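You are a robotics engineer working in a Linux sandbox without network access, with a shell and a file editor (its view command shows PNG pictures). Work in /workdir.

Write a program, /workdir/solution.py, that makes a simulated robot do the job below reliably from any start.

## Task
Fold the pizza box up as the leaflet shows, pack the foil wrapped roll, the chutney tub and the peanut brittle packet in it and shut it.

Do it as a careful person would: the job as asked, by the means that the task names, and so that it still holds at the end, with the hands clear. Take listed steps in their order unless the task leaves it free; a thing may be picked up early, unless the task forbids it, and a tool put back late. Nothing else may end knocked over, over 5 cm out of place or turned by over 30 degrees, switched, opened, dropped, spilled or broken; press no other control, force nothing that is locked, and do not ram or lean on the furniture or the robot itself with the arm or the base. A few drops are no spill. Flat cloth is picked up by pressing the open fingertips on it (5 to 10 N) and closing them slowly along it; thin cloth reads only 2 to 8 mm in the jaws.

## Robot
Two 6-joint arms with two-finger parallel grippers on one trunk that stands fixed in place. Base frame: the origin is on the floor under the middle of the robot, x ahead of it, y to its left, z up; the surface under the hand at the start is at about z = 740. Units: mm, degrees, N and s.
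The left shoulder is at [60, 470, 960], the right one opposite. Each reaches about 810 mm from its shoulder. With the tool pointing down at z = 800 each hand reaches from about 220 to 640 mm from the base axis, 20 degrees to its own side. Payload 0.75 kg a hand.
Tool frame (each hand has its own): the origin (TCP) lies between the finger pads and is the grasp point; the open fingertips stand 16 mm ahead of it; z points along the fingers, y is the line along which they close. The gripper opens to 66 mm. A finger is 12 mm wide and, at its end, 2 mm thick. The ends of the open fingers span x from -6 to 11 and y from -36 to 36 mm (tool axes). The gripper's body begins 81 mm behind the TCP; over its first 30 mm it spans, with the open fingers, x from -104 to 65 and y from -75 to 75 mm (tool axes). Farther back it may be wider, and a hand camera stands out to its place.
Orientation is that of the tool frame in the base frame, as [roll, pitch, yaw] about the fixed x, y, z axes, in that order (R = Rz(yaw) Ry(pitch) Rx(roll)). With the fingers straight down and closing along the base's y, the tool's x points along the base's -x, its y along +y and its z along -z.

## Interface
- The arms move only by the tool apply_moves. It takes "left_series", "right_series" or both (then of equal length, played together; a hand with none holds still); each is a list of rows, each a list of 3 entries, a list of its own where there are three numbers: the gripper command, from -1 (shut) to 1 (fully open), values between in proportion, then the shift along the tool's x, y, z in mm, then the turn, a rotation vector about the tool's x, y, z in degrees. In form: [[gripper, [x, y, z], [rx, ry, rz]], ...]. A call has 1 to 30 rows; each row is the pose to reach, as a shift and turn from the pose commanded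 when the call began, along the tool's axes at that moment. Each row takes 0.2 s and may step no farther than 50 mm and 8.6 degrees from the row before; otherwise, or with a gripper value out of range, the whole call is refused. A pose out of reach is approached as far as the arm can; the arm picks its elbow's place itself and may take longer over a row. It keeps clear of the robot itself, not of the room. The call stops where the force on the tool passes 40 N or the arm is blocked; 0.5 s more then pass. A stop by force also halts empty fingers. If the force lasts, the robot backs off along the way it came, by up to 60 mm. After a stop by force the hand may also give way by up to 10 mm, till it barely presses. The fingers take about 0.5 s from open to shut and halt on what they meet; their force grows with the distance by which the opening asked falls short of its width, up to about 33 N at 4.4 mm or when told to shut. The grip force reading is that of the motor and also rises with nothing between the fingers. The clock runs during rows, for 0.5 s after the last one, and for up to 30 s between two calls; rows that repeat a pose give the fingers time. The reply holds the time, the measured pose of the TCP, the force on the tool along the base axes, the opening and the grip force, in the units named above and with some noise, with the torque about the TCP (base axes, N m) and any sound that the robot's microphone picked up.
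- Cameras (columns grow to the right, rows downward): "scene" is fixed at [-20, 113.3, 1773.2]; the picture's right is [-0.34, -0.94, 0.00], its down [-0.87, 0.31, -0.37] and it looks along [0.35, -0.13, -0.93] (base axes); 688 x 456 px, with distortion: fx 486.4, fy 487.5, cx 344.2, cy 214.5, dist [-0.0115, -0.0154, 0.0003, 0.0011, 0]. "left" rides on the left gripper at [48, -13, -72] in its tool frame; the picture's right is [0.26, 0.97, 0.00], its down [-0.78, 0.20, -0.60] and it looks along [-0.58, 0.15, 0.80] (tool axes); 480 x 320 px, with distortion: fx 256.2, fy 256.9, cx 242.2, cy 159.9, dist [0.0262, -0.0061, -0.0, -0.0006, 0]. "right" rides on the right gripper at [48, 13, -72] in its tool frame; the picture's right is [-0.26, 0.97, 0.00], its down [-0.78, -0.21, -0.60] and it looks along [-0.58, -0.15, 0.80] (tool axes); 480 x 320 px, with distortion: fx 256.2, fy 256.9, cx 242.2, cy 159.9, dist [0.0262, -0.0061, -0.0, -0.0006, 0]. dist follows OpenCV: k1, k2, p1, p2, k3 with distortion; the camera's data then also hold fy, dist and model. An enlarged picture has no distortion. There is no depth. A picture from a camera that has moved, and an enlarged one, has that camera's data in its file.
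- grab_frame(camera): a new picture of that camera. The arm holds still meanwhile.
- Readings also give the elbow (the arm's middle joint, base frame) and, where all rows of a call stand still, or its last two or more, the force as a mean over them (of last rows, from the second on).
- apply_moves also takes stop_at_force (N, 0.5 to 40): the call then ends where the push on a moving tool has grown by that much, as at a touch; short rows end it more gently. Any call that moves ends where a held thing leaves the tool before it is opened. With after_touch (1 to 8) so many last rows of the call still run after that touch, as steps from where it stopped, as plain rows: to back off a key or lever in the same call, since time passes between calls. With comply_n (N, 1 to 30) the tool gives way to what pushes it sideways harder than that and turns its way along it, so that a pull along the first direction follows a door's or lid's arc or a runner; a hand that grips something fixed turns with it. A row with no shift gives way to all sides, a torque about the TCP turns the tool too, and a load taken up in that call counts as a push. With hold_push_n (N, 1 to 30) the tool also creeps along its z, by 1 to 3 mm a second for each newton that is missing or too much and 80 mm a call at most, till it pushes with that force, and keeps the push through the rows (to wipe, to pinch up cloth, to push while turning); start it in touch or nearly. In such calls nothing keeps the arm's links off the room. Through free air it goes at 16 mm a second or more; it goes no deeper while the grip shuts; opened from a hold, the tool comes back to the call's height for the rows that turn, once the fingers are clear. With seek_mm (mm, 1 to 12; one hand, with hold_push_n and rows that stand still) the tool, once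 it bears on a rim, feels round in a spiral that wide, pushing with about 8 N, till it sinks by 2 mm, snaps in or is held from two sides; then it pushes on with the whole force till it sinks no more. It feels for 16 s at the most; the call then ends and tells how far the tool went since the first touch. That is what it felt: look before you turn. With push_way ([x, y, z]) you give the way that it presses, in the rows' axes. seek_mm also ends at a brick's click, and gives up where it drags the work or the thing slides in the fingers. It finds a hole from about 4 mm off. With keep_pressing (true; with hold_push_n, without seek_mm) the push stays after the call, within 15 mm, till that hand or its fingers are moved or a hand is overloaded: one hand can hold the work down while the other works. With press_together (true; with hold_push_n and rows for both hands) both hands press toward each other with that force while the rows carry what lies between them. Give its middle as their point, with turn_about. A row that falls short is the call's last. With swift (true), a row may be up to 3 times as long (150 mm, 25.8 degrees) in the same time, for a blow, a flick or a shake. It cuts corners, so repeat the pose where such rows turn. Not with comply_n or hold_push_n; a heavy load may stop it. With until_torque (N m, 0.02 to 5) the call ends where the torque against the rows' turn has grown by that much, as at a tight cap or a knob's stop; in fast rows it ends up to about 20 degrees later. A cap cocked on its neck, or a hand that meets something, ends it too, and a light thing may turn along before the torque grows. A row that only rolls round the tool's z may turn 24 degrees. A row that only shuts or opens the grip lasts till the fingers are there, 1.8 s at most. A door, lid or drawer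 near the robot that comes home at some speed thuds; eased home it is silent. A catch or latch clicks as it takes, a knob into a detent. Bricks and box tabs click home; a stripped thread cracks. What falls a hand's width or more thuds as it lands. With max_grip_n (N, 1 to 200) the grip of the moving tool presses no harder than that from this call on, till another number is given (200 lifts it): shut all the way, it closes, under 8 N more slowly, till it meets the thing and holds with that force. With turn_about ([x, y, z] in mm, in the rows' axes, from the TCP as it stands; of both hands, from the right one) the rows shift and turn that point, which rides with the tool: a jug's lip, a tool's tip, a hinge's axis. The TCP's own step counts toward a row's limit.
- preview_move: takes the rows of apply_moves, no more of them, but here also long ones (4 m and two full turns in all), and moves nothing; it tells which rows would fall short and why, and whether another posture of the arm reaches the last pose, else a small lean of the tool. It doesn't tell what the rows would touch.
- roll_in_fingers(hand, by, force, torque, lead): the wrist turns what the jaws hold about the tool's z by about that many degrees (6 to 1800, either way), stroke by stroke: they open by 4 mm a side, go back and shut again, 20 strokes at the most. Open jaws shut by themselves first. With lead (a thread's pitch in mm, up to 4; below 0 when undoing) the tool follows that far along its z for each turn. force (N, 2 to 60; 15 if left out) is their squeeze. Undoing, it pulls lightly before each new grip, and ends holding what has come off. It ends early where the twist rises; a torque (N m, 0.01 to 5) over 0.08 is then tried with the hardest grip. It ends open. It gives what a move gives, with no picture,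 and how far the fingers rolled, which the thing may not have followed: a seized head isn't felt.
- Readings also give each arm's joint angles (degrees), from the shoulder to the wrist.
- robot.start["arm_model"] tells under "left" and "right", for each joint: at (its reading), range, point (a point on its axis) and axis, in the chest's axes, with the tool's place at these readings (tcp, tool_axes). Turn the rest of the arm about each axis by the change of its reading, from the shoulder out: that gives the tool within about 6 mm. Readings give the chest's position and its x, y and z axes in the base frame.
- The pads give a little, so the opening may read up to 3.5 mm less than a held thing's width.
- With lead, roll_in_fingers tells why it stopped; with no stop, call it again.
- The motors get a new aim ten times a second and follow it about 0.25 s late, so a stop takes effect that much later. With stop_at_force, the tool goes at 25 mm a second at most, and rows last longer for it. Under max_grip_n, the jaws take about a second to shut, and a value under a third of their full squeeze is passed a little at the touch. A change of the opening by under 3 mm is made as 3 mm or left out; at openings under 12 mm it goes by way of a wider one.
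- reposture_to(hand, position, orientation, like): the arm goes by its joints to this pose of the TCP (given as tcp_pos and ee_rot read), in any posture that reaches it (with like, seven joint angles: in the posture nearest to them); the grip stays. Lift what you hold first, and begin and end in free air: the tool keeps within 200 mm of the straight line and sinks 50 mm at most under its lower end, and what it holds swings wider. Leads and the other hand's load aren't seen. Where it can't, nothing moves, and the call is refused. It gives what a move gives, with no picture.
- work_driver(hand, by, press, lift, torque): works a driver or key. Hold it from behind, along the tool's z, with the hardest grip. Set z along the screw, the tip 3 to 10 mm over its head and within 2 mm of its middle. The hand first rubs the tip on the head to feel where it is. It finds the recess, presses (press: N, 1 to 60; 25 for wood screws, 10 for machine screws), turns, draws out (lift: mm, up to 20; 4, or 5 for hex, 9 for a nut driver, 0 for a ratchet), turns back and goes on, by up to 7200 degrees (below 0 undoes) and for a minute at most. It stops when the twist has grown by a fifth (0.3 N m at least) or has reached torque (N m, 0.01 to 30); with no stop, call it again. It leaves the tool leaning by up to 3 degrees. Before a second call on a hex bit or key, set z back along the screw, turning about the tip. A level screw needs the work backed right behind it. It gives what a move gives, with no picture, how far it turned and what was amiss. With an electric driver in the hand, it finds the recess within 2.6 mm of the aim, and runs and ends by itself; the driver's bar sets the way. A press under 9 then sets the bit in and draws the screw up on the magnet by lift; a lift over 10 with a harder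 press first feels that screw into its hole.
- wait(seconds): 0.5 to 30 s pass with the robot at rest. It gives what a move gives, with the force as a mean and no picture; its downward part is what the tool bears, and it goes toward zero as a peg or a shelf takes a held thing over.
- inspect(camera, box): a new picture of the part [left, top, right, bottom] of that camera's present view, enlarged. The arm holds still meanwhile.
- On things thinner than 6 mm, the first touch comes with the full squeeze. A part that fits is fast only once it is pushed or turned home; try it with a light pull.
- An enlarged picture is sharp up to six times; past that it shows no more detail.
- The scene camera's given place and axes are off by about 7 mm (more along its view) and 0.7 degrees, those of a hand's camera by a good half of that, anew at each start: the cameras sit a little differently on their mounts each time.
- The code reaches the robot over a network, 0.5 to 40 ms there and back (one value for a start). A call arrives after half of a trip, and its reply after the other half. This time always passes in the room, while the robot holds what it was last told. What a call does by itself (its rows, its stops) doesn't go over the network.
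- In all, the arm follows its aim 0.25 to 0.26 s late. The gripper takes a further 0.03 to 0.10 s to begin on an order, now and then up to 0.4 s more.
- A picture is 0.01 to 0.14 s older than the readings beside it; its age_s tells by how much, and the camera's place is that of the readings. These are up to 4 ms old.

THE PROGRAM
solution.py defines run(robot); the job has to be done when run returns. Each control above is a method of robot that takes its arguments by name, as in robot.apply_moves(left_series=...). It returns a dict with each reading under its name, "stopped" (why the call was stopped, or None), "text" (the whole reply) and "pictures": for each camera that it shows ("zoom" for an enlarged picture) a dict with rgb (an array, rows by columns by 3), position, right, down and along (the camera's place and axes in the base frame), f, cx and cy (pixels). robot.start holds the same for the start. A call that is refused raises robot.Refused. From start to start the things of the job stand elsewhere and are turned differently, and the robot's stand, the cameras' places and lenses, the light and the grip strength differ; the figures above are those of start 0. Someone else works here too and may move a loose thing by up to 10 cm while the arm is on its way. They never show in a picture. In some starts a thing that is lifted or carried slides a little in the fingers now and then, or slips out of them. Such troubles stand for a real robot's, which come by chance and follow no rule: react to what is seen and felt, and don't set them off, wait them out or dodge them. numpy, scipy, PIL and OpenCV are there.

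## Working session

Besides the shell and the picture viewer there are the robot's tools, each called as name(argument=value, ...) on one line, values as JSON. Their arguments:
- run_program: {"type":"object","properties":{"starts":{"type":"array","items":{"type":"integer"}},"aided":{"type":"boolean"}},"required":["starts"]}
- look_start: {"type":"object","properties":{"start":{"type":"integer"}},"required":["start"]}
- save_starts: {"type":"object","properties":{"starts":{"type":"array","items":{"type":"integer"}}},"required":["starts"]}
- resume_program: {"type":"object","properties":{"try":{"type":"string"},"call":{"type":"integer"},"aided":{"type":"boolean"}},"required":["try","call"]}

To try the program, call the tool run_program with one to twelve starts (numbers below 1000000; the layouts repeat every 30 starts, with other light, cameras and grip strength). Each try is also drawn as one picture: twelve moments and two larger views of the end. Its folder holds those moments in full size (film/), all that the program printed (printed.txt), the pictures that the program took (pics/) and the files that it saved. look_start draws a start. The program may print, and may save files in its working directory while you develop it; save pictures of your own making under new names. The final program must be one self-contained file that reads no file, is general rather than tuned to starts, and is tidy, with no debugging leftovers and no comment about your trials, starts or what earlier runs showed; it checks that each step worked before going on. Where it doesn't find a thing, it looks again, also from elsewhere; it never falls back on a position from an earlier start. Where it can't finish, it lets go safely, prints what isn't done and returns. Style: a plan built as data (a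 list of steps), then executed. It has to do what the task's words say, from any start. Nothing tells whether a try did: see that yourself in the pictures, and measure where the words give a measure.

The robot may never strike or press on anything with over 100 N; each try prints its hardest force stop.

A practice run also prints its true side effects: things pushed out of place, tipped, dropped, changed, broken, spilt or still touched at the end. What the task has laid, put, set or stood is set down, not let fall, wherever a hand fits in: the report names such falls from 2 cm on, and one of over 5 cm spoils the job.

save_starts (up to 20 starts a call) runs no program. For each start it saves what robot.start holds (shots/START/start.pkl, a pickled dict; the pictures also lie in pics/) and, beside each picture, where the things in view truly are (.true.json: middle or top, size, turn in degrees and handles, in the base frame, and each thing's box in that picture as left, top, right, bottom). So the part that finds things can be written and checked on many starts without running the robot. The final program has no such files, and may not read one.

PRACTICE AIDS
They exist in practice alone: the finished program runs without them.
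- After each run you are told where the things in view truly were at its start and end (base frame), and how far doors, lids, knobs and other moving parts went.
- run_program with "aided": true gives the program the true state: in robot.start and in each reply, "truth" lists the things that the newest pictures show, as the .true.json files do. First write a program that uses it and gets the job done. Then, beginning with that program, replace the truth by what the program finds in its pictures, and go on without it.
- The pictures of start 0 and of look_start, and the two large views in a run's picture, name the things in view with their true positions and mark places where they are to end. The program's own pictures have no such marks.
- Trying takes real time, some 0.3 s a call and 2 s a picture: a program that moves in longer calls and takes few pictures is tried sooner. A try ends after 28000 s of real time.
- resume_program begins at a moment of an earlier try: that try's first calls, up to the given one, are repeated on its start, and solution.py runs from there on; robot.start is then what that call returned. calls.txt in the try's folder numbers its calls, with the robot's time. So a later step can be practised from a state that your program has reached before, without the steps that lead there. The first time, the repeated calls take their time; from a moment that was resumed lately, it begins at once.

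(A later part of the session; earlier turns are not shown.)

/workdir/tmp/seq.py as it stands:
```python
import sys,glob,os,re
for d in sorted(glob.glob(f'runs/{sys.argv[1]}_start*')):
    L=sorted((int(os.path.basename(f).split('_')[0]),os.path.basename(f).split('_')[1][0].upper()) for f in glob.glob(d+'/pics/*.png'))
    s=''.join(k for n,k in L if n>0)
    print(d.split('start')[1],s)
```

run_program(starts=[138,139,140,141,142,143,144,145,146,147,148,149])

```text
start 138: the program ran to its end; ended at 2179 s after 1003 calls; force stops 0; side effects: none; picture: runs/122_start138/film.png
truly, at the start (base frame, mm): pizza box middle [249.0, -238.0, 741.0], turned 170.0 degrees; foil wrapped roll middle [535.0, 38.0, 752.0], turned 145.0 degrees; pizza box inside top [249.0, -240.0, 743.0], turned 170.0 degrees; chutney tub middle [449.0, -65.0, 752.0], turned -12.0 degrees; peanut brittle packet middle [262.0, 76.0, 749.0], turned -91.0 degrees; pizza box left back ear middle [335.0, -367.0, 741.0], turned to 0.0 degrees (shut 90.0, open 0.0); pizza box left side middle [355.0, -257.0, 741.0], turned to -0.0 degrees (shut 90.0, open 0.0); pizza box back wall middle [229.0, -349.0, 741.0], turned to -0.0 degrees (shut 90.0, open 0.0); pizza box left lid wing middle [305.0, -474.0, 741.0], turned to 0.0 degrees (shut 90.0, open 0.0); pizza box left front ear middle [374.0, -146.0, 741.0], turned to -0.0 degrees (shut 90.0, open 0.0); pizza box lid middle [211.0, -454.0, 741.0], turned to 0.0 degrees (shut 90.0, open 0.0); pizza box front wall middle [269.0, -128.0, 741.0], turned to -0.0 degrees (shut 90.0, open 0.0); leaflet middle [661.0, -312.0, 873.0], turned -72.0 degrees; pizza box wall top middle [274.0, -99.0, 741.0], turned to -0.0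 degrees (shut 90.0, open 0.0); pizza box inner wall middle [279.0, -71.0, 741.0], turned to -0.0 degrees (shut 90.0, open 0.0); pan support middle [427.0, 945.0, 769.0], turned -80.0 degrees
truly, at the end (base frame, mm): pizza box middle [375.0, 48.0, 741.0], turned -179.0 degrees; pizza box wall top middle [373.0, 131.0, 792.0], turned to 92.6 degrees (shut 90.0, open 0.0); pizza box front wall middle [373.0, 135.0, 767.0], turned to 89.5 degrees (shut 90.0, open 0.0)
truly, parts that move: pizza box left back ear turns from 90 (shut) to 0 (open) degrees: 0 at the start, -12.6 to 146.9 on the way, 89.4 at the end; pizza box left side turns from 90 (shut) to 0 (open) degrees: -0 at the start, -0 to 140.7 on the way, 89.6 at the end; pizza box back wall turns from 90 (shut) to 0 (open) degrees: -0 at the start, -1 to 90.5 on the way, 87.7 at the end; pizza box left lid wing turns from 90 (shut) to 0 (open) degrees: 0 at the start, 0 to 145 on the way, 87.9 at the end; pizza box left front ear turns from 90 (shut) to 0 (open) degrees: -0 at the start, -12.6 to 144.6 on the way, 89.6 at the end; pizza box lid turns from 90 (shut) to 0 (open) degrees: 0 at the start, -1.1 to 92.8 on the way, 92.7 at the end; pizza box front wall turns from 90 (shut) to 0 (open) degrees: -0 at the start, -0.2 to 90.6 on the way, 89.5 at the end; pizza box wall top turns from 90 (shut) to 0 (open) degrees: -0 at the start, -0.8 to 92.6 on the way, 92.6 at the end
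The box is folded, packed and shut.

start 139: the program ran to its end; ended at 1815 s after 860 calls; force stops 0; side effects: none; picture: runs/122_start139/film.png
truly, at the start (base frame, mm): pizza box middle [368.0, -287.0, 741.0], turned 170.0 degrees; foil wrapped roll middle [445.0, 5.0, 752.0], turned -2.0 degrees; pizza box inside top [368.0, -289.0, 743.0], turned 170.0 degrees; chutney tub middle [433.0, 195.0, 752.0], turned 159.0 degrees; peanut brittle packet middle [304.0, 11.0, 749.0], turned -35.0 degrees; pizza box inner wall middle [398.0, -120.0, 741.0], turned to -0.0 degrees (shut 90.0, open 0.0); pizza box wall top middle [393.0, -148.0, 741.0], turned to -0.0 degrees (shut 90.0, open 0.0); pizza box right side middle [262.0, -268.0, 741.0], turned to -0.0 degrees (shut 90.0, open 0.0); pizza box back wall middle [348.0, -397.0, 741.0], turned to -0.0 degrees (shut 90.0, open 0.0); pizza box right front ear middle [282.0, -157.0, 741.0], turned to -0.0 degrees (shut 90.0, open 0.0); pizza box left side middle [473.0, -306.0, 741.0], turned to -0.0 degrees (shut 90.0, open 0.0); pizza box front wall middle [388.0, -176.0, 741.0], turned to -0.0 degrees (shut 90.0, open 0.0); pizza box right back ear middle [243.0, -378.0, 741.0], turned to 0.0 degrees (shut 90.0, open 0.0); pizza box left back ear middle [454.0, -416.0, 741.0], turned to 0.0 degrees (shut 90.0, open 0.0); pizza box left front ear middle [493.0, -195.0, 741.0], turned to -0.0 degrees (shut 90.0, open 0.0); pizza box lid middle [329.0, -503.0, 741.0], turned to 0.0 degrees (shut 90.0, open 0.0)
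truly, at the end (base frame, mm): pizza box middle [364.0, 46.0, 741.0], turned -180.0 degrees; pizza box wall top middle [364.0, 129.0, 793.0], turned to 90.4 degrees (shut 90.0, open 0.0); pizza box front wall middle [364.0, 133.0, 767.0], turned to 89.5 degrees (shut 90.0, open 0.0); pizza box inner wall middle [364.0, 126.0, 767.0], turned to 90.1 degrees (shut 90.0, open 0.0)
truly, parts that move: pizza box inner wall turns from 90 (shut) to 0 (open) degrees: -0 at the start, -0 to 143.3 on the way, 90.1 at the end; pizza box wall top turns from 90 (shut) to 0 (open) degrees: -0 at the start, -0.7 to 93.2 on the way, 90.4 at the end; pizza box right side turns from 90 (shut) to 0 (open) degrees: -0 at the start, -0 to 139.1 on the way, 89.3 at the end; pizza box back wall turns from 90 (shut) to 0 (open) degrees: -0 at the start, -1.3 to 90.5 on the way, 89.4 at the end; pizza box right front ear turns from 90 (shut) to 0 (open) degrees: -0 at the start, -9.3 to 144.4 on the way, 89.6 at the end; pizza box left side turns from 90 (shut) to 0 (open) degrees: -0 at the start, -0 to 142.3 on the way, 89.3 at the end; pizza box front wall turns from 90 (shut) to 0 (open) degrees: -0 at the start, -0.4 to 90.6 on the way, 89.5 at the end; pizza box right back ear turns from 90 (shut) to 0 (open) degrees: 0 at the start, -9.3 to 146.1 on the way, 89.6 at the end
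The box is folded, packed and shut.

start 140: the program ran to its end; ended at 1944 s after 889 calls; force stops 0; side effects: none; picture: runs/122_start140/film.png
truly, at the start (base frame, mm): pizza box middle [410.0, -189.0, 741.0], turned 170.0 degrees; foil wrapped roll middle [364.0, 114.0, 752.0], turned -62.0 degrees; pizza box inside top [410.0, -191.0, 743.0], turned 170.0 degrees; chutney tub middle [270.0, 116.0, 752.0], turned -24.0 degrees; peanut brittle packet middle [470.0, 146.0, 749.0], turned 8.0 degrees; pizza box right side middle [305.0, -171.0, 741.0], turned to -0.0 degrees (shut 90.0, open 0.0); pizza box inner wall middle [440.0, -22.0, 741.0], turned to -0.0 degrees (shut 90.0, open 0.0); pizza box right front ear middle [324.0, -60.0, 741.0], turned to -0.0 degrees (shut 90.0, open 0.0); pizza box wall top middle [435.0, -50.0, 741.0], turned to -0.0 degrees (shut 90.0, open 0.0); pizza box front wall middle [430.0, -78.0, 741.0], turned to -0.0 degrees (shut 90.0, open 0.0); pizza box right back ear middle [286.0, -281.0, 741.0], turned to 0.0 degrees (shut 90.0, open 0.0); pizza box back wall middle [391.0, -300.0, 741.0], turned to -0.0 degrees (shut 90.0, open 0.0); pizza box left side middle [516.0, -208.0, 741.0], turned to -0.0 degrees (shut 90.0, open 0.0); pizza box left front ear middle [535.0, -97.0, 741.0], turned to -0.0 degrees (shut 90.0, open 0.0); pizza box left back ear middle [496.0, -318.0, 741.0], turned to 0.0 degrees (shut 90.0, open 0.0); pizza box right lid wing middle [277.0, -392.0, 741.0], turned to 0.0 degrees (shut 90.0, open 0.0)
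truly, at the end (base frame, mm): pizza box middle [374.0, 46.0, 741.0], turned -180.0 degrees; pizza box wall top middle [374.0, 129.0, 792.0], turned to 91.5 degrees (shut 90.0, open 0.0); pizza box right front ear middle [321.0, 129.0, 767.0], turned to 89.6 degrees (shut 90.0, open 0.0); pizza box front wall middle [374.0, 133.0, 767.0], turned to 89.5 degrees (shut 90.0, open 0.0); pizza box inner wall middle [374.0, 126.0, 767.0], turned to 89.0 degrees (shut 90.0, open 0.0)
truly, parts that move: pizza box right side turns from 90 (shut) to 0 (open) degrees: -0 at the start, -0 to 138.1 on the way, 89.4 at the end; pizza box inner wall turns from 90 (shut) to 0 (open) degrees: -0 at the start, -0 to 141.4 on the way, 89 at the end; pizza box right front ear turns from 90 (shut) to 0 (open) degrees: -0 at the start, -7.3 to 145 on the way, 89.6 at the end; pizza box wall top turns from 90 (shut) to 0 (open) degrees: -0 at the start, -0.6 to 91.5 on the way, 91.5 at the end; pizza box front wall turns from 90 (shut) to 0 (open) degrees: -0 at the start, -0.2 to 90.6 on the way, 89.5 at the end; pizza box right back ear turns from 90 (shut) to 0 (open) degrees: 0 at the start, -7.3 to 146.2 on the way, 89.5 at the end; pizza box back wall turns from 90 (shut) to 0 (open) degrees: -0 at the start, -1 to 90.5 on the way, 88 at the end; pizza box left side turns from 90 (shut) to 0 (open) degrees: -0 at the start, -0 to 140.8 on the way, 89.4 at the end
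The box is folded, packed and shut.

start 141: the program ran to its end; ended at 1810 s after 834 calls; force stops 0; side effects: none; picture: runs/122_start141/film.png
truly, at the start (base frame, mm): pizza box middle [455.0, -211.0, 741.0], turned 150.0 degrees; foil wrapped roll middle [615.0, 104.0, 752.0], turned -63.0 degrees; pizza box inside top [454.0, -213.0, 743.0], turned 150.0 degrees; chutney tub middle [504.0, 83.0, 752.0], turned 119.0 degrees; peanut brittle packet middle [387.0, 126.0, 749.0], turned -120.0 degrees; pizza box right side middle [362.0, -157.0, 741.0], turned to -0.0 degrees (shut 90.0, open 0.0); pizza box right back ear middle [306.0, -254.0, 741.0], turned to 0.0 degrees (shut 90.0, open 0.0); pizza box back wall middle [398.0, -308.0, 741.0], turned to -0.0 degrees (shut 90.0, open 0.0); pizza box right front ear middle [419.0, -60.0, 741.0], turned to -0.0 degrees (shut 90.0, open 0.0); pizza box front wall middle [511.0, -114.0, 741.0], turned to -0.0 degrees (shut 90.0, open 0.0); pizza box wall top middle [526.0, -89.0, 741.0], turned to -0.0 degrees (shut 90.0, open 0.0); pizza box left side middle [547.0, -265.0, 741.0], turned to -0.0 degrees (shut 90.0, open 0.0); pizza box inner wall middle [540.0, -65.0, 741.0], turned to -0.0 degrees (shut 90.0, open 0.0); pizza box left back ear middle [491.0, -362.0, 741.0], turned to 0.0 degrees (shut 90.0, open 0.0); pizza box lid middle [344.0, -401.0, 741.0], turned to 0.0 degrees (shut 90.0, open 0.0); pizza box left front ear middle [604.0, -168.0, 741.0], turned to -0.0 degrees (shut 90.0, open 0.0)
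truly, at the end (base frame, mm): pizza box middle [375.0, 50.0, 741.0], turned -180.0 degrees; pizza box wall top middle [375.0, 133.0, 792.0], turned to 93.5 degrees (shut 90.0, open 0.0); pizza box right front ear middle [322.0, 133.0, 767.0], turned to 89.6 degrees (shut 90.0, open 0.0); pizza box front wall middle [375.0, 137.0, 767.0], turned to 89.5 degrees (shut 90.0, open 0.0)
truly, parts that move: pizza box right side turns from 90 (shut) to 0 (open) degrees: -0 at the start, -0 to 139.7 on the way, 89.6 at the end; pizza box right back ear turns from 90 (shut) to 0 (open) degrees: 0 at the start, -10.5 to 147.2 on the way, 89.5 at the end; pizza box back wall turns from 90 (shut) to 0 (open) degrees: -0 at the start, -1.3 to 90.5 on the way, 88.1 at the end; pizza box right front ear turns from 90 (shut) to 0 (open) degrees: -0 at the start, -10.6 to 142.2 on the way, 89.6 at the end; pizza box front wall turns from 90 (shut) to 0 (open) degrees: -0 at the start, -0.2 to 90.6 on the way, 89.5 at the end; pizza box wall top turns from 90 (shut) to 0 (open) degrees: -0 at the start, -0.7 to 93.5 on the way, 93.5 at the end; pizza box left side turns from 90 (shut) to 0 (open) degrees: -0 at the start, -0 to 141.2 on the way, 89.6 at the end; pizza box inner wall turns from 90 (shut) to 0 (open) degrees: -0 at the start, -0 to 139.4 on the way, 87 at the end
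The box is folded, packed and shut.

start 142: the program ran to its end; ended at 1757 s after 823 calls; force stops 1, the hardest at 40 N; side effects: none; picture: runs/122_start142/film.png
truly, at the start (base frame, mm): pizza box middle [350.0, -183.0, 741.0], turned -170.0 degrees; foil wrapped roll middle [442.0, 111.0, 752.0], turned 55.0 degrees; pizza box inside top [350.0, -185.0, 743.0], turned -170.0 degrees; chutney tub middle [325.0, 107.0, 752.0], turned 16.0 degrees; peanut brittle packet middle [276.0, 205.0, 749.0], turned -27.0 degrees; pizza box front wall middle [331.0, -72.0, 741.0], turned to -0.0 degrees (shut 90.0, open 0.0); pizza box wall top middle [326.0, -44.0, 741.0], turned to -0.0 degrees (shut 90.0, open 0.0); pizza box right side middle [244.0, -201.0, 741.0], turned to -0.0 degrees (shut 90.0, open 0.0); pizza box inner wall middle [321.0, -16.0, 741.0], turned to -0.0 degrees (shut 90.0, open 0.0); pizza box right front ear middle [225.0, -90.0, 741.0], turned to -0.0 degrees (shut 90.0, open 0.0); pizza box left side middle [455.0, -165.0, 741.0], turned to -0.0 degrees (shut 90.0, open 0.0); pizza box left front ear middle [436.0, -54.0, 741.0], turned to -0.0 degrees (shut 90.0, open 0.0); pizza box back wall middle [369.0, -294.0, 741.0], turned to -0.0 degrees (shut 90.0, open 0.0); pizza box right back ear middle [263.0, -311.0, 741.0], turned to 0.0 degrees (shut 90.0, open 0.0); pizza box left back ear middle [474.0, -275.0, 741.0], turned to 0.0 degrees (shut 90.0, open 0.0); leaflet middle [641.0, -224.0, 873.0], turned -79.0 degrees
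truly, at the end (base frame, mm): pizza box middle [373.0, 44.0, 741.0], turned 180.0 degrees; pizza box wall top middle [374.0, 127.0, 792.0], turned to 90.7 degrees (shut 90.0, open 0.0); pizza box right front ear middle [322.0, 128.0, 767.0], turned to 89.6 degrees (shut 90.0, open 0.0); pizza box front wall middle [374.0, 131.0, 767.0], turned to 89.5 degrees (shut 90.0, open 0.0)
truly, parts that move: pizza box front wall turns from 90 (shut) to 0 (open) degrees: -0 at the start, -0.2 to 90.6 on the way, 89.5 at the end; pizza box wall top turns from 90 (shut) to 0 (open) degrees: -0 at the start, -0.5 to 91.3 on the way, 90.7 at the end; pizza box right side turns from 90 (shut) to 0 (open) degrees: -0 at the start, -0 to 139.9 on the way, 89.3 at the end; pizza box inner wall turns from 90 (shut) to 0 (open) degrees: -0 at the start, -0 to 142.1 on the way, 89.8 at the end; pizza box right front ear turns from 90 (shut) to 0 (open) degrees: -0 at the start, -10.9 to 145.5 on the way, 89.6 at the end; pizza box left side turns from 90 (shut) to 0 (open) degrees: -0 at the start, -0 to 140.3 on the way, 89.3 at the end; pizza box left front ear turns from 90 (shut) to 0 (open) degrees: -0 at the start, -11.7 to 146.4 on the way, 89.6 at the end; pizza box back wall turns from 90 (shut) to 0 (open) degrees: -0 at the start, -1.4 to 90.5 on the way, 88.8 at the end
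The box is folded, packed and shut.

start 143: the program ran to its end; ended at 1655 s after 765 calls; force stops 0; side effects: none; picture: runs/122_start143/film.png
truly, at the start (base frame, mm): pizza box middle [290.0, -130.0, 741.0], turned -175.0 degrees; foil wrapped roll middle [568.0, 60.0, 752.0], turned -70.0 degrees; pizza box inside top [290.0, -131.0, 743.0], turned -175.0 degrees; chutney tub middle [457.0, 94.0, 752.0], turned -70.0 degrees; peanut brittle packet middle [312.0, 272.0, 749.0], turned -179.0 degrees; pizza box left side middle [397.0, -120.0, 741.0], turned to -0.0 degrees (shut 90.0, open 0.0); pizza box front wall middle [280.0, -18.0, 741.0], turned to -0.0 degrees (shut 90.0, open 0.0); pizza box left front ear middle [387.0, -8.0, 741.0], turned to -0.0 degrees (shut 90.0, open 0.0); pizza box back wall middle [300.0, -242.0, 741.0], turned to -0.0 degrees (shut 90.0, open 0.0); pizza box left back ear middle [407.0, -231.0, 741.0], turned to 0.0 degrees (shut 90.0, open 0.0); pizza box wall top middle [277.0, 11.0, 741.0], turned to -0.0 degrees (shut 90.0, open 0.0); pizza box right side middle [183.0, -139.0, 741.0], turned to -0.0 degrees (shut 90.0, open 0.0); pizza box inner wall middle [275.0, 39.0, 741.0], turned to -0.0 degrees (shut 90.0, open 0.0); pizza box right front ear middle [173.0, -27.0, 741.0], turned to -0.0 degrees (shut 90.0, open 0.0); pizza box right back ear middle [194.0, -251.0, 741.0], turned to 0.0 degrees (shut 90.0, open 0.0); pizza box lid middle [310.0, -348.0, 741.0], turned to 0.0 degrees (shut 90.0, open 0.0)
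truly, at the end (base frame, mm): pizza box middle [377.0, 47.0, 741.0], turned -180.0 degrees; pizza box wall top middle [376.0, 130.0, 792.0], turned to 92.6 degrees (shut 90.0, open 0.0); pizza box right front ear middle [324.0, 130.0, 767.0], turned to 89.6 degrees (shut 90.0, open 0.0); pizza box front wall middle [376.0, 134.0, 767.0], turned to 89.5 degrees (shut 90.0, open 0.0)
truly, parts that move: pizza box left side turns from 90 (shut) to 0 (open) degrees: -0 at the start, -0 to 141.5 on the way, 89.6 at the end; pizza box front wall turns from 90 (shut) to 0 (open) degrees: -0 at the start, -0.2 to 90.6 on the way, 89.5 at the end; pizza box left front ear turns from 90 (shut) to 0 (open) degrees: -0 at the start, -14.4 to 144.2 on the way, 89.6 at the end; pizza box back wall turns from 90 (shut) to 0 (open) degrees: -0 at the start, -1.3 to 90.5 on the way, 88.2 at the end; pizza box left back ear turns from 90 (shut) to 0 (open) degrees: 0 at the start, -14.3 to 146.4 on the way, 89.5 at the end; pizza box wall top turns from 90 (shut) to 0 (open) degrees: -0 at the start, -0.6 to 93.9 on the way, 92.6 at the end; pizza box right side turns from 90 (shut) to 0 (open) degrees: -0 at the start, -0 to 138.7 on the way, 89.6 at the end; pizza box inner wall turns from 90 (shut) to 0 (open) degrees: -0 at the start, -0 to 141 on the way, 87.9 at the end
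The box is folded, packed and shut.

start 144: the program ran to its end; ended at 2209 s after 982 calls; force stops 0; side effects: none; picture: runs/122_start144/film.png
truly, at the start (base frame, mm): pizza box middle [281.0, -78.0, 741.0], turned 151.0 degrees; foil wrapped roll middle [471.0, 251.0, 752.0], turned -129.0 degrees; pizza box inside top [280.0, -80.0, 743.0], turned 151.0 degrees; chutney tub middle [356.0, 195.0, 752.0], turned 119.0 degrees; peanut brittle packet middle [355.0, 297.0, 749.0], turned -48.0 degrees; pizza box inner wall middle [362.0, 70.0, 741.0], turned to -0.0 degrees (shut 90.0, open 0.0); pizza box wall top middle [348.0, 45.0, 741.0], turned to -0.0 degrees (shut 90.0, open 0.0); pizza box right front ear middle [241.0, 72.0, 741.0], turned to -0.0 degrees (shut 90.0, open 0.0); pizza box front wall middle [334.0, 20.0, 741.0], turned to -0.0 degrees (shut 90.0, open 0.0); pizza box right side middle [187.0, -27.0, 741.0], turned to -0.0 degrees (shut 90.0, open 0.0); pizza box left side middle [375.0, -130.0, 741.0], turned to -0.0 degrees (shut 90.0, open 0.0); pizza box left front ear middle [428.0, -31.0, 741.0], turned to -0.0 degrees (shut 90.0, open 0.0); pizza box back wall middle [227.0, -177.0, 741.0], turned to -0.0 degrees (shut 90.0, open 0.0); pizza box left back ear middle [321.0, -228.0, 741.0], turned to 0.0 degrees (shut 90.0, open 0.0); pizza box lid middle [175.0, -271.0, 741.0], turned to -0.0 degrees (shut 90.0, open 0.0); pizza box left lid wing middle [259.0, -320.0, 741.0], turned to 0.0 degrees (shut 90.0, open 0.0)
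truly, at the end (base frame, mm): pizza box middle [369.0, 59.0, 741.0], turned -180.0 degrees; pizza box wall top middle [369.0, 143.0, 793.0], turned to 90.1 degrees (shut 90.0, open 0.0); pizza box front wall middle [369.0, 146.0, 767.0], turned to 89.5 degrees (shut 90.0, open 0.0); pizza box inner wall middle [369.0, 140.0, 767.0], turned to 90.4 degrees (shut 90.0, open 0.0); pizza box lid flap middle [369.0, 135.0, 771.0], turned to 85.8 degrees (shut 90.0, open 0.0)
truly, parts that move: pizza box inner wall turns from 90 (shut) to 0 (open) degrees: -0 at the start, -0 to 142.4 on the way, 90.4 at the end; pizza box wall top turns from 90 (shut) to 0 (open) degrees: -0 at the start, -0.6 to 92.6 on the way, 90.1 at the end; pizza box right front ear turns from 90 (shut) to 0 (open) degrees: -0 at the start, -14.4 to 142.4 on the way, 89.6 at the end; pizza box front wall turns from 90 (shut) to 0 (open) degrees: -0 at the start, -0.2 to 90.6 on the way, 89.5 at the end; pizza box right side turns from 90 (shut) to 0 (open) degrees: -0 at the start, -0 to 141.5 on the way, 89.3 at the end; pizza box left side turns from 90 (shut) to 0 (open) degrees: -0 at the start, -0 to 141.5 on the way, 89.3 at the end; pizza box left front ear turns from 90 (shut) to 0 (open) degrees: -0 at the start, -14.2 to 146.4 on the way, 89.6 at the end; pizza box back wall turns from 90 (shut) to 0 (open) degrees: -0 at the start, -1 to 90.5 on the way, 87.5 at the end
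The box is folded, packed and shut.

start 145: the program ran to its end; ended at 1741 s after 818 calls; force stops 0; side effects: none; picture: runs/122_start145/film.png
truly, at the start (base frame, mm): pizza box middle [417.0, -176.0, 741.0], turned 159.0 degrees; foil wrapped roll middle [504.0, 83.0, 752.0], turned 129.0 degrees; pizza box inside top [417.0, -177.0, 743.0], turned 159.0 degrees; chutney tub middle [408.0, 104.0, 752.0], turned -179.0 degrees; peanut brittle packet middle [314.0, 142.0, 749.0], turned 40.0 degrees; pizza box right side middle [317.0, -138.0, 741.0], turned to -0.0 degrees (shut 90.0, open 0.0); pizza box right front ear middle [357.0, -33.0, 741.0], turned to -0.0 degrees (shut 90.0, open 0.0); pizza box right back ear middle [278.0, -243.0, 741.0], turned to 0.0 degrees (shut 90.0, open 0.0); pizza box front wall middle [457.0, -71.0, 741.0], turned to -0.0 degrees (shut 90.0, open 0.0); pizza box back wall middle [378.0, -281.0, 741.0], turned to -0.0 degrees (shut 90.0, open 0.0); pizza box wall top middle [467.0, -44.0, 741.0], turned to -0.0 degrees (shut 90.0, open 0.0); pizza box inner wall middle [477.0, -17.0, 741.0], turned to -0.0 degrees (shut 90.0, open 0.0); pizza box left side middle [517.0, -214.0, 741.0], turned to -0.0 degrees (shut 90.0, open 0.0); pizza box left front ear middle [557.0, -108.0, 741.0], turned to -0.0 degrees (shut 90.0, open 0.0); pizza box right lid wing middle [248.0, -350.0, 741.0], turned to 0.0 degrees (shut 90.0, open 0.0); pizza box left back ear middle [478.0, -318.0, 741.0], turned to 0.0 degrees (shut 90.0, open 0.0)
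truly, at the end (base frame, mm): pizza box wall top middle [369.0, 126.0, 792.0], turned to 92.4 degrees (shut 90.0, open 0.0); pizza box right front ear middle [317.0, 126.0, 767.0], turned to 89.6 degrees (shut 90.0, open 0.0); pizza box front wall middle [369.0, 129.0, 767.0], turned to 89.5 degrees (shut 90.0, open 0.0); pizza box inner wall middle [369.0, 122.0, 767.0], turned to 88.1 degrees (shut 90.0, open 0.0)
truly, parts that move: pizza box right side turns from 90 (shut) to 0 (open) degrees: -0 at the start, -0 to 141 on the way, 89.5 at the end; pizza box right front ear turns from 90 (shut) to 0 (open) degrees: -0 at the start, -13.2 to 143.6 on the way, 89.6 at the end; pizza box right back ear turns from 90 (shut) to 0 (open) degrees: 0 at the start, -13.2 to 145.1 on the way, 89.7 at the end; pizza box front wall turns from 90 (shut) to 0 (open) degrees: -0 at the start, -0.2 to 90.6 on the way, 89.5 at the end; pizza box back wall turns from 90 (shut) to 0 (open) degrees: -0 at the start, -1.3 to 90.5 on the way, 87.6 at the end; pizza box wall top turns from 90 (shut) to 0 (open) degrees: -0 at the start, -0.5 to 93.2 on the way, 92.4 at the end; pizza box inner wall turns from 90 (shut) to 0 (open) degrees: -0 at the start, -0 to 142.2 on the way, 88.1 at the end; pizza box left side turns from 90 (shut) to 0 (open) degrees: -0 at the start, -0 to 140.5 on the way, 89.5 at the end
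The box is folded, packed and shut.

start 146: the program ran to its end; ended at 2068 s after 933 calls; force stops 0; side effects: none; picture: runs/122_start146/film.png
truly, at the start (base frame, mm): pizza box middle [329.0, -214.0, 741.0], turned -160.0 degrees; foil wrapped roll middle [396.0, 201.0, 752.0], turned -18.0 degrees; pizza box inside top [329.0, -215.0, 743.0], turned -160.0 degrees; chutney tub middle [408.0, 110.0, 752.0], turned 10.0 degrees; peanut brittle packet middle [278.0, 49.0, 749.0], turned -115.0 degrees; pizza box front wall middle [290.0, -109.0, 741.0], turned to -0.0 degrees (shut 90.0, open 0.0); pizza box wall top middle [280.0, -81.0, 741.0], turned to -0.0 degrees (shut 90.0, open 0.0); pizza box inner wall middle [270.0, -55.0, 741.0], turned to -0.0 degrees (shut 90.0, open 0.0); pizza box left front ear middle [390.0, -71.0, 741.0], turned to -0.0 degrees (shut 90.0, open 0.0); pizza box left side middle [429.0, -177.0, 741.0], turned to -0.0 degrees (shut 90.0, open 0.0); pizza box right front ear middle [189.0, -146.0, 741.0], turned to -0.0 degrees (shut 90.0, open 0.0); pizza box right side middle [228.0, -251.0, 741.0], turned to -0.0 degrees (shut 90.0, open 0.0); pizza box back wall middle [368.0, -319.0, 741.0], turned to -0.0 degrees (shut 90.0, open 0.0); pizza box left back ear middle [468.0, -281.0, 741.0], turned to 0.0 degrees (shut 90.0, open 0.0); pizza box right back ear middle [267.0, -356.0, 741.0], turned to 0.0 degrees (shut 90.0, open 0.0); leaflet middle [658.0, -225.0, 873.0], turned -95.0 degrees
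truly, at the end (base frame, mm): pizza box middle [364.0, 48.0, 741.0], turned -179.0 degrees; foil wrapped roll middle [367.0, 6.0, 755.0], turned 1.0 degrees; pizza box inside top [364.0, 46.0, 743.0], turned -179.0 degrees; chutney tub middle [400.0, 78.0, 755.0], turned 11.0 degrees; peanut brittle packet middle [329.0, 73.0, 752.0], turned -88.0 degrees; pizza box lid flap middle [370.0, -210.0, 890.0], turned to 56.4 degrees (shut 90.0, open 0.0)
truly, parts that move: pizza box front wall turns from 90 (shut) to 0 (open) degrees: -0 at the start, -0.2 to 90.6 on the way, 89.5 at the end; pizza box wall top turns from 90 (shut) to 0 (open) degrees: -0 at the start, -0.4 to 91.1 on the way, 81 at the end; pizza box inner wall turns from 90 (shut) to 0 (open) degrees: -0 at the start, -0 to 144 on the way, 98.1 at the end; pizza box left front ear turns from 90 (shut) to 0 (open) degrees: -0 at the start, -11.2 to 144.6 on the way, 89.8 at the end; pizza box left side turns from 90 (shut) to 0 (open) degrees: -0 at the start, -0 to 140 on the way, 88.7 at the end; pizza box right front ear turns from 90 (shut) to 0 (open) degrees: -0 at the start, -13.8 to 142.9 on the way, 89.8 at the end; pizza box right side turns from 90 (shut) to 0 (open) degrees: -0 at the start, -0 to 141.2 on the way, 88.7 at the end; pizza box back wall turns from 90 (shut) to 0 (open) degrees: -0 at the start, -1.2 to 87.8 on the way, 37 at the end
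Could not shut the lid: the box is not in sight.
Not done: shut the lid; press the shut box's tabs home

start 147: the program ran to its end; ended at 1934 s after 886 calls; force stops 0; side effects: none; picture: runs/122_start147/film.png
truly, at the start (base frame, mm): pizza box middle [355.0, -112.0, 741.0], turned 155.0 degrees; foil wrapped roll middle [389.0, 128.0, 752.0], turned 9.0 degrees; pizza box inside top [354.0, -113.0, 743.0], turned 155.0 degrees; chutney tub middle [283.0, 153.0, 752.0], turned -80.0 degrees; peanut brittle packet middle [356.0, 308.0, 749.0], turned -29.0 degrees; pizza box right side middle [257.0, -67.0, 741.0], turned to -0.0 degrees (shut 90.0, open 0.0); pizza box right front ear middle [304.0, 35.0, 741.0], turned to -0.0 degrees (shut 90.0, open 0.0); pizza box front wall middle [402.0, -10.0, 741.0], turned to -0.0 degrees (shut 90.0, open 0.0); pizza box wall top middle [414.0, 17.0, 741.0], turned to -0.0 degrees (shut 90.0, open 0.0); pizza box right back ear middle [211.0, -169.0, 741.0], turned to 0.0 degrees (shut 90.0, open 0.0); pizza box inner wall middle [425.0, 43.0, 741.0], turned to -0.0 degrees (shut 90.0, open 0.0); pizza box back wall middle [308.0, -214.0, 741.0], turned to -0.0 degrees (shut 90.0, open 0.0); pizza box left side middle [452.0, -156.0, 741.0], turned to -0.0 degrees (shut 90.0, open 0.0); pizza box left front ear middle [499.0, -54.0, 741.0], turned to -0.0 degrees (shut 90.0, open 0.0); pizza box left back ear middle [406.0, -258.0, 741.0], turned to 0.0 degrees (shut 90.0, open 0.0); pizza box right lid wing middle [174.0, -274.0, 741.0], turned to 0.0 degrees (shut 90.0, open 0.0)
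truly, at the end (base frame, mm): pizza box wall top middle [370.0, 127.0, 792.0], turned to 91.6 degrees (shut 90.0, open 0.0); pizza box right front ear middle [318.0, 126.0, 767.0], turned to 89.6 degrees (shut 90.0, open 0.0); pizza box front wall middle [370.0, 130.0, 767.0], turned to 89.5 degrees (shut 90.0, open 0.0)
truly, parts that move: pizza box right side turns from 90 (shut) to 0 (open) degrees: -0 at the start, -0 to 139.8 on the way, 89.4 at the end; pizza box right front ear turns from 90 (shut) to 0 (open) degrees: -0 at the start, -10.7 to 143.5 on the way, 89.6 at the end; pizza box front wall turns from 90 (shut) to 0 (open) degrees: -0 at the start, -0.2 to 90.6 on the way, 89.5 at the end; pizza box wall top turns from 90 (shut) to 0 (open) degrees: -0 at the start, -0.3 to 94.1 on the way, 91.6 at the end; pizza box right back ear turns from 90 (shut) to 0 (open) degrees: 0 at the start, -10.7 to 144.9 on the way, 89.7 at the end; pizza box inner wall turns from 90 (shut) to 0 (open) degrees: -0 at the start, -0 to 139.8 on the way, 88.9 at the end; pizza box back wall turns from 90 (shut) to 0 (open) degrees: -0 at the start, -1 to 90.5 on the way, 87.6 at the end; pizza box left side turns from 90 (shut) to 0 (open) degrees: -0 at the start, -0 to 140.4 on the way, 89.4 at the end
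The box is folded, packed and shut.

start 148: the program ran to its end; ended at 1696 s after 790 calls; force stops 0; side effects: none; picture: runs/122_start148/film.png
truly, at the start (base frame, mm): pizza box middle [367.0, -97.0, 741.0], turned -177.0 degrees; foil wrapped roll middle [512.0, 101.0, 752.0], turned -179.0 degrees; pizza box inside top [367.0, -99.0, 743.0], turned -177.0 degrees; chutney tub middle [312.0, 158.0, 752.0], turned 116.0 degrees; peanut brittle packet middle [435.0, 197.0, 749.0], turned -162.0 degrees; pizza box left side middle [474.0, -91.0, 741.0], turned to -0.0 degrees (shut 90.0, open 0.0); pizza box back wall middle [374.0, -209.0, 741.0], turned to -0.0 degrees (shut 90.0, open 0.0); pizza box left back ear middle [480.0, -202.0, 741.0], turned to 0.0 degrees (shut 90.0, open 0.0); pizza box front wall middle [361.0, 15.0, 741.0], turned to -0.0 degrees (shut 90.0, open 0.0); pizza box inner wall middle [357.0, 73.0, 741.0], turned to -0.0 degrees (shut 90.0, open 0.0); pizza box right side middle [260.0, -103.0, 741.0], turned to -0.0 degrees (shut 90.0, open 0.0); pizza box left front ear middle [467.0, 22.0, 741.0], turned to -0.0 degrees (shut 90.0, open 0.0); pizza box wall top middle [359.0, 44.0, 741.0], turned to -0.0 degrees (shut 90.0, open 0.0); pizza box right back ear middle [267.0, -215.0, 741.0], turned to 0.0 degrees (shut 90.0, open 0.0); pizza box right front ear middle [254.0, 9.0, 741.0], turned to -0.0 degrees (shut 90.0, open 0.0); pizza box lid middle [380.0, -316.0, 741.0], turned to 0.0 degrees (shut 90.0, open 0.0)
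truly, at the end (base frame, mm): pizza box wall top middle [374.0, 128.0, 792.0], turned to 91.2 degrees (shut 90.0, open 0.0); pizza box front wall middle [374.0, 131.0, 767.0], turned to 89.5 degrees (shut 90.0, open 0.0); pizza box inner wall middle [374.0, 125.0, 767.0], turned to 89.3 degrees (shut 90.0, open 0.0)
truly, parts that move: pizza box left side turns from 90 (shut) to 0 (open) degrees: -0 at the start, -0 to 140.2 on the way, 89.4 at the end; pizza box back wall turns from 90 (shut) to 0 (open) degrees: -0 at the start, -1.2 to 90.5 on the way, 87.6 at the end; pizza box left back ear turns from 90 (shut) to 0 (open) degrees: 0 at the start, -11.4 to 146.3 on the way, 89.6 at the end; pizza box front wall turns from 90 (shut) to 0 (open) degrees: -0 at the start, -0.2 to 90.6 on the way, 89.5 at the end; pizza box inner wall turns from 90 (shut) to 0 (open) degrees: -0 at the start, -0 to 143.3 on the way, 89.3 at the end; pizza box right side turns from 90 (shut) to 0 (open) degrees: -0 at the start, -0 to 141.2 on the way, 89.4 at the end; pizza box left front ear turns from 90 (shut) to 0 (open) degrees: -0 at the start, -11.5 to 144.7 on the way, 89.6 at the end; pizza box wall top turns from 90 (shut) to 0 (open) degrees: -0 at the start, -0.6 to 91.9 on the way, 91.2 at the end
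The box is folded, packed and shut.

start 149: the program ran to its end; ended at 2126 s after 984 calls; force stops 1, the hardest at 40 N; side effects: none; picture: runs/122_start149/film.png
truly, at the start (base frame, mm): pizza box middle [294.0, -30.0, 741.0], turned -149.0 degrees; foil wrapped roll middle [474.0, 162.0, 752.0], turned -54.0 degrees; pizza box inside top [295.0, -31.0, 743.0], turned -149.0 degrees; chutney tub middle [312.0, 227.0, 752.0], turned 164.0 degrees; peanut brittle packet middle [353.0, 382.0, 749.0], turned -144.0 degrees; pizza box right side middle [201.0, -84.0, 741.0], turned to -0.0 degrees (shut 90.0, open 0.0); pizza box front wall middle [237.0, 67.0, 741.0], turned to -0.0 degrees (shut 90.0, open 0.0); pizza box left side middle [386.0, 25.0, 741.0], turned to -0.0 degrees (shut 90.0, open 0.0); pizza box back wall middle [351.0, -127.0, 741.0], turned to -0.0 degrees (shut 90.0, open 0.0); pizza box wall top middle [222.0, 92.0, 741.0], turned to -0.0 degrees (shut 90.0, open 0.0); pizza box left front ear middle [329.0, 121.0, 741.0], turned to -0.0 degrees (shut 90.0, open 0.0); pizza box right back ear middle [259.0, -181.0, 741.0], turned to 0.0 degrees (shut 90.0, open 0.0); pizza box inner wall middle [207.0, 116.0, 741.0], turned to -0.0 degrees (shut 90.0, open 0.0); pizza box left back ear middle [443.0, -72.0, 741.0], turned to 0.0 degrees (shut 90.0, open 0.0); pizza box lid middle [405.0, -219.0, 741.0], turned to 0.0 degrees (shut 90.0, open 0.0); pizza box right lid wing middle [324.0, -271.0, 741.0], turned to 0.0 degrees (shut 90.0, open 0.0)
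truly, at the end (base frame, mm): pizza box middle [361.0, 43.0, 741.0], turned 179.0 degrees; pizza box wall top middle [362.0, 126.0, 792.0], turned to 92.2 degrees (shut 90.0, open 0.0); pizza box front wall middle [362.0, 130.0, 767.0], turned to 89.5 degrees (shut 90.0, open 0.0)
truly, parts that move: pizza box right side turns from 90 (shut) to 0 (open) degrees: -0 at the start, -0 to 142.7 on the way, 89.5 at the end; pizza box front wall turns from 90 (shut) to 0 (open) degrees: -0 at the start, -0.4 to 90.6 on the way, 89.5 at the end; pizza box left side turns from 90 (shut) to 0 (open) degrees: -0 at the start, -0 to 139.9 on the way, 89.5 at the end; pizza box back wall turns from 90 (shut) to 0 (open) degrees: -0 at the start, -1.2 to 90.5 on the way, 87.5 at the end; pizza box wall top turns from 90 (shut) to 0 (open) degrees: -0 at the start, -1.1 to 94.3 on the way, 92.2 at the end; pizza box left front ear turns from 90 (shut) to 0 (open) degrees: -0 at the start, -10.9 to 145 on the way, 89.6 at the end; pizza box right back ear turns from 90 (shut) to 0 (open) degrees: 0 at the start, -17.8 to 146.4 on the way, 89.4 at the end; pizza box inner wall turns from 90 (shut) to 0 (open) degrees: -0 at the start, -0 to 142.6 on the way, 88.3 at the end
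The box is folded, packed and shut.
```

```bash
cd /workdir; python3 tmp/seq.py 122; ls runs/122_start146/pics/*.png | tail -32 | xargs -n1 basename | tr '\n' ' '; ls runs/122_start146; tail -5 runs/122_start146/calls.txt
```

```text
138 SZLLLRRRZSLLSLSLSLSLLSLZLLLRRRZLZLZRZRZZRZZRZRZZRZZZRZZLZZZLZZLZZLZSLSLSLZZRZRZZRZZRZRZZRZZRZRZRZZRZRZRZZRZZZZZZSLLZSLLLLZLSLLZLSLLZLZZLZZ
139 SZLLLRRRZSLSSLSSLZSLSZZLLLRRRZLZLZRZRZZRZZRZRZZRZZRZZLZZZLZZLZZLZSSSZZRZRZZZRZRZRZRZRZZZRZRZRZZRZZZZZZSLZLSLZLSLZLZZLZZ
140 SZLLLRRRZSLSLSLSLSLLLSLZZLLLRRRZLZLZRZRZZRZZRZRZZRZZRZZLZZZLZZLZZLZSLSLSLZZRZRZZRZRZRZRZZZRZRZRZZRZZZZZZSLLZLSLLZSLLLLZLSLLZLZZLZZ
141 SZLLLRRRZSLSSLSSLSZZZLLLRRRZLZZLZRZRZZRZZRZRZZRZZRZZLZZZLZZLZZLZSSSZZRZRZZZRZRZRZZRZRZRZZRZZZZZZSLZLSLZLSLZLZZLZZ
142 SZLLLRRRZSLSSLSSLSZZLLLRRRZLZLZRZRZZRZZRZRZZRZZZRZZLZZZLZZLZZLZSSSZZRZZZZRZZRZRZZRZRZRZZRZZZZZZSLZLSLZLSLZLZZLZZ
143 SZLLLRRRZSLSSLSSZLLLRRRZLZZLZRZRZZRZZRZRZZRZZRZZLZZZLZZLZZLZSSSZZRZRZZRZRZRZZRZRZRZZRZZZZZZSLZLSLZLSLZLZZLZZ
144 SZLLLRRRZSSLSSLZZZZZZLLLRRRZLZLZRZRZZZRZRZRZRZRZRZRZZRZZRZZRZZLZZZLZZLZZLZSSSLZZRZRZZZRZRZRZRZZRZRZRZRZZZRZZZZZSLZLSLZLSLLZLZZLZZ
145 SZLLLRRRZSLSSLSSLLSZZLLLRRRZLZLZRZRZZZRZRZRZZRZZRZZLZZZLZZLZZLZSSSZZRZRZZZRZRZRZZRZRZRZZRZZZZZZSLZLSLZLSLZLZZLZZ
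146 SZLLLRRRZSLSSLSSLSZZZLLLRRRZLZLZRZRZRZRZZRZZRZRZRZRZRZRZZRZZRZZZRZZLZZZLZZLZZLZSSSZZRZRZZRZRZRZRZZRZRZRZZRZZZZZZSLZLSLZLSLZLZSZZSZZSZZSZ
147 SZLLLRRRZSLSSLSSZZZZZZLLLRRRZLZLZRZRZZRZZRZRZRZZRZZRZZLZZZZLZZLZZLZSSSZZRZRZZRZZZRZRZRZZRZRZRZZRZZZZZZZZSLZLSLZLSLZLZZLZZ
148 SZLLLRRRZSLSSLSSLLSZLLLRRRZLZLZRZRZZRZZRZRZZRZZRZZLZZZLZZLZZLZSSSZZRZRZZZRZRZRZZRZRZRZZRZZZZZZSLZLSLZLSLLZLZZLZZ
149 SZLLLRRRZSLSSSZZZZZZLLLRRRZLZLZRZRZZRZZRZRZRZRZRZRZZRZRZRZZRZZRZZZRZZLZZZLZZLZZLZSSSZZRZRZZRZRZRZZRZRZRZZRZZZZZZSLZLSLZLSLLZLZZLZZ
821_zoom.png 837_right.png 839_zoom.png 851_zoom.png 858_zoom.png 863_zoom.png 877_zoom.png 889_zoom.png 890_scene.png 893_left.png 909_zoom.png 912_left.png 914_scene.png 917_left.png 930_zoom.png 933_left.png 935_scene.png 939_left.png 953_zoom.png 956_left.png 962_zoom.png 963_scene.png 966_zoom.png 971_zoom.png 972_scene.png 975_zoom.png 982_zoom.png 983_scene.png 986_zoom.png 991_zoom.png 992_scene.png 995_zoom.png calls.txt
film
film.png
pics
printed.txt
solution.py
929 2061.2 s inspect
930 2061.3 s grab_frame
931 2063.9 s apply_moves
932 2067.8 s apply_moves
933 2067.8 s inspect
```

View /workdir/runs/122_start146/film.png

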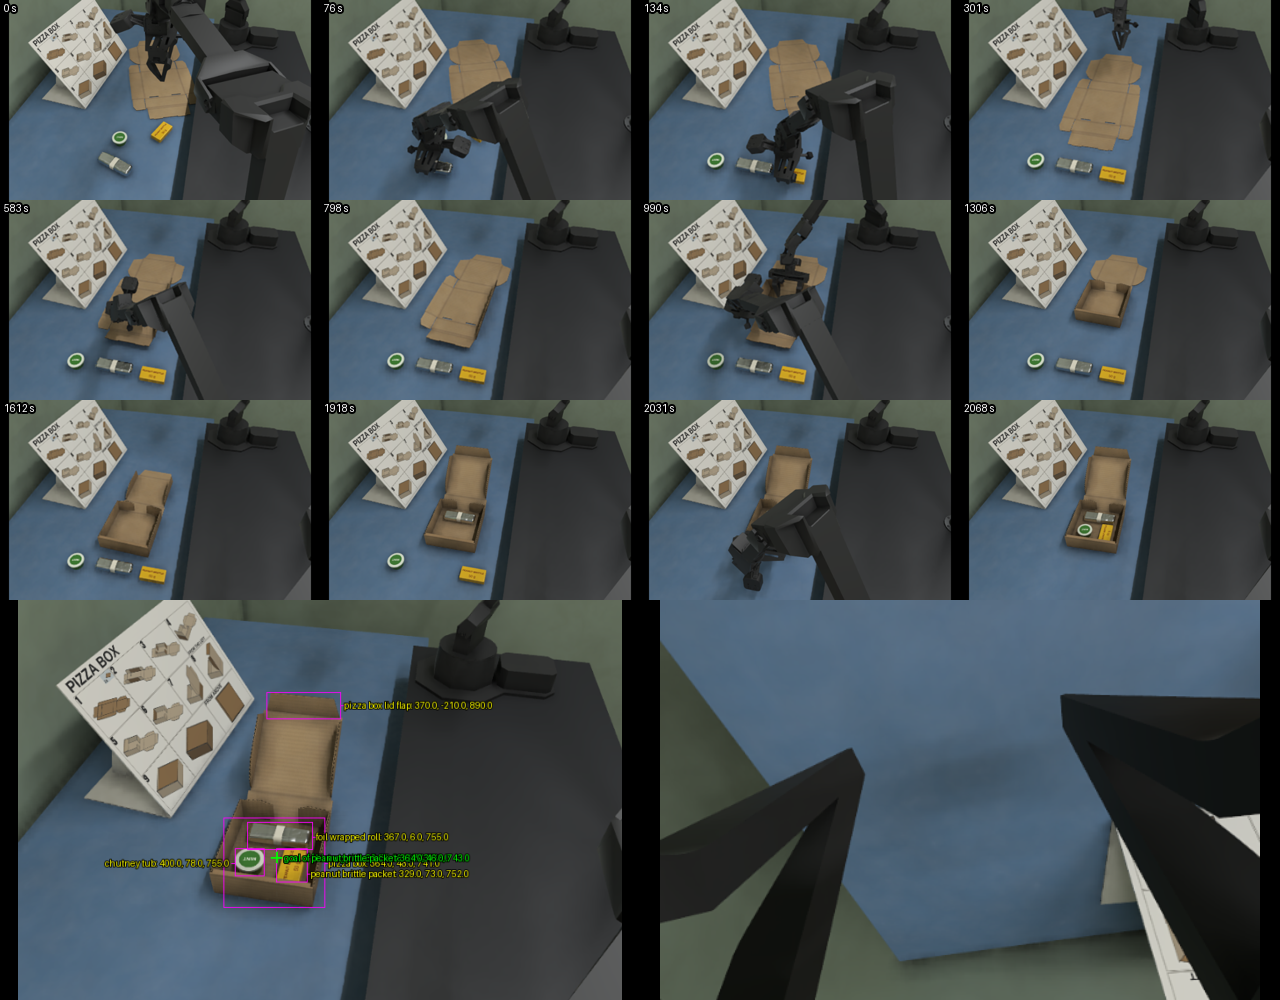

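```bash
cd /workdir; python3 -c "
import cv2,numpy as np
d='runs/122_start146/pics/'
a=[cv2.imread(d+f) for f in ('962_zoom.png','963_scene.png','966_zoom.png')]
a=[cv2.resize(i,(int(i.shape[1]*520/i.shape[0]),520)) for i in a]
cv2.imwrite('tmp/v.png',np.hstack(a))
"; sed -n '/def hold_rim/,$p' src/d_fold.py; grep -n "def pin" -A14 src/d_fold.py; grep -n "def leaning" -A10 src/d_fold.py
```

```text
    def hold_rim(self, hand):
        """Lay the fingers on the front wall's rim and press."""
        R, B = leaning(hand, 55, False), self.belief.box
        self.reach(hand, To(B @ finger(R, vec(0, 76, 66)), 56))
        self.settle(hand)
        self.go(hand, To(B @ finger(R, vec(0, 76, 56))), To(push=-20 * Z), pace=5)
        tips(self, hand, 'rim')

    def lift_lid(self, hand):
        """Take the flat lid by a wing and swing it up with the back wall, so that it stays off the table."""
        B, grip = self.belief.box, finger(leaning(hand, 40, False), vec(-77, -222, 27))

        def at(angle):
            return To(B @ panel_poses(dict(back=angle))["lid"] @ grip)

        self.reach(hand, To(B @ grip @ pose(-55 * Z), 26))
        self.go(hand, at(0))
        self.settle(hand)
        self.go(hand, To(jaw=0), To(), To())
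        tips(self, hand, 'wing')
        self.go(hand, *[at(angle) for angle in np.linspace(0, 60, 7)], pace=12)
        self.dwell()
        tips(self, hand, 'up')
        self.go(hand, at(45), at(30), To(jaw=26), To(), To(), pace=12)
        self.go(hand, self.drawn_back(hand, 55))

    def on_lid(self, hand, back, lid, station=-283.0, off=3.0):
        """Waypoint with both fingertips on the outside of the lid."""
        B, T = self.belief.box, panel_poses(dict(back=back, lid=lid))["lid"]
        R = leaning(hand, np.interp(back + lid, (20, 60), (50, 60)), False)
        return To(B @ finger(R, apply(T, (0, station, -off))), 50)

    def push_lid(self, hand, stages):
        """Get behind the open lid and push it through these stages of back wall angle, lid angle and station."""
        back, lid = self.belief.angles["back"], self.belief.angles["lid"]
        self.reach(hand, self.on_lid(hand, back, lid, -355, 0 if back + lid < 40 else 40))
        self.go(hand, self.on_lid(hand, back, lid, -335, 22), self.on_lid(hand, back, lid, off=22), pace=12)
        ahead = [stage for stage in stages if stage[0] + stage[1] > back + lid + 10]
        self.go(hand, *[self.on_lid(hand, *stage) for stage in ahead], pace=10)
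        tips(self, hand, 'pushed')

    def tucking(self, lid, flap, down=28.0, above=0.0):
        """Waypoint with one fingertip on the lid and the other on its flap."""
        B, poses = self.belief.box, panel_poses(dict(back=90, lid=lid, flap=flap))
        front = apply(poses["flap"], (0, -300 - down, 0))
        across = front - apply(poses["lid"], (0, -270, 0))
        R, jaw = spin(X, np.degrees(np.arctan2(across[2], across[1]))) @ DOWN, np.linalg.norm(across)
        return To(B @ finger(R, front + above * Z, jaw, 1), jaw)

    def tuck_flap(self):
        """The left hand takes the lowered lid over and tucks its flap in while the right one backs the box."""
        B, flap, R = self.belief.box, self.belief.angles["flap"], leaning("right", 50, False)
        self.go("left", self.tucking(64, flap, above=40)._replace(by_joints=True), self.tucking(64, flap, above=8),
                max_grip_n=20)
        self.go("left", self.tucking(68, flap), pace=6)
        tips(self, 'left', 'take')
        self.go("right", self.raised("right", 0, -90, 10), To(B @ finger(R, vec(0, -115, 44)), 50))
        self.go("right", To(B @ finger(R, vec(0, -91, 44))), pace=6)
        self.go("left", self.tucking(70, 75), self.tucking(71, 92), pace=5)
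        for flap in (120, 132, 142):
            for stage in ((72, flap), (76, flap - 3, 26), (80, flap - 10, 22)):
                self.go("left", self.tucking(*stage), pace=5)
                tips(self, 'left', stage)
            if self.miss("left")[2] < 5:
                break
        else:
            raise Trouble("the flap catches on the front wall")
        self.go("left", To(B @ finger(DOWN, vec(0, 35, 76), 50, -1), 50), To(B @ finger(DOWN, vec(0, 35, 56), 50, -1)),
                To(push=-8 * Z), pace=5)
        self.dwell()
        tips(self, 'left', 'press')
        self.go("right", self.raised("right", 0, -60, 20))
        self.unpin("left")
61:    def pin(self, hand, spot, lean, opening=60.0, force=24.0, twist=0.0):
62-        """Press the box onto the table with both fingertips."""
63-        R, B = spin(Z, twist) @ leaning(hand, lean, lean > 42), self.belief.box
64-        self.reach(hand, To(B @ finger(R, vec(*spot, 14)), opening))
65-        self.go(hand, To(B @ finger(R, vec(*spot, 6))), To(push=-force * Z), pace=6)
66-        tips(self, hand, 'pin')
67-
68-    def unpin(self, hand):
69-        self.go(hand, To(push=FREE), self.raised(hand, 0, 0, 10), pace=8)
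70-        self.go(hand, self.raised(hand, 0, 0, 80))
71-
72-    def drag(self, hand, target):
73-        """Slide the box over the table under the fingertips. It follows their turn only while it slides, so they
74-        go in small circles of the same sense on the way."""
75-        def suits(twist):
10:def leaning(hand, lean, camera_out=True):
11-    """Tool axes in the box frame: jaws across the box, the hand leaning to its own side."""
12-    side = SIDE[hand] * Y
13-    return aim(-Z - side * np.tan(np.radians(lean)), side if camera_out else -side)
14-
15-
16-# Gripping a flat panel's edge: by how many degrees the jaws dip toward it, the push down and outward, and the grip.
17-Pinch = namedtuple("Pinch", "dip down outward grip")
18-LIGHT, FIRM, DEEP = Pinch(0, 22, 3, 10), Pinch(1.1, 29, 5, 13), Pinch(2, 29, 5, 13)
19-FIRM_FIRST, LIGHT_FIRST = (FIRM, FIRM, DEEP, LIGHT, FIRM), (LIGHT, LIGHT, LIGHT, FIRM, LIGHT)
20-# Starting a flat panel: where along its crease, its depth, the side of the hand's camera, how far behind the crease
```

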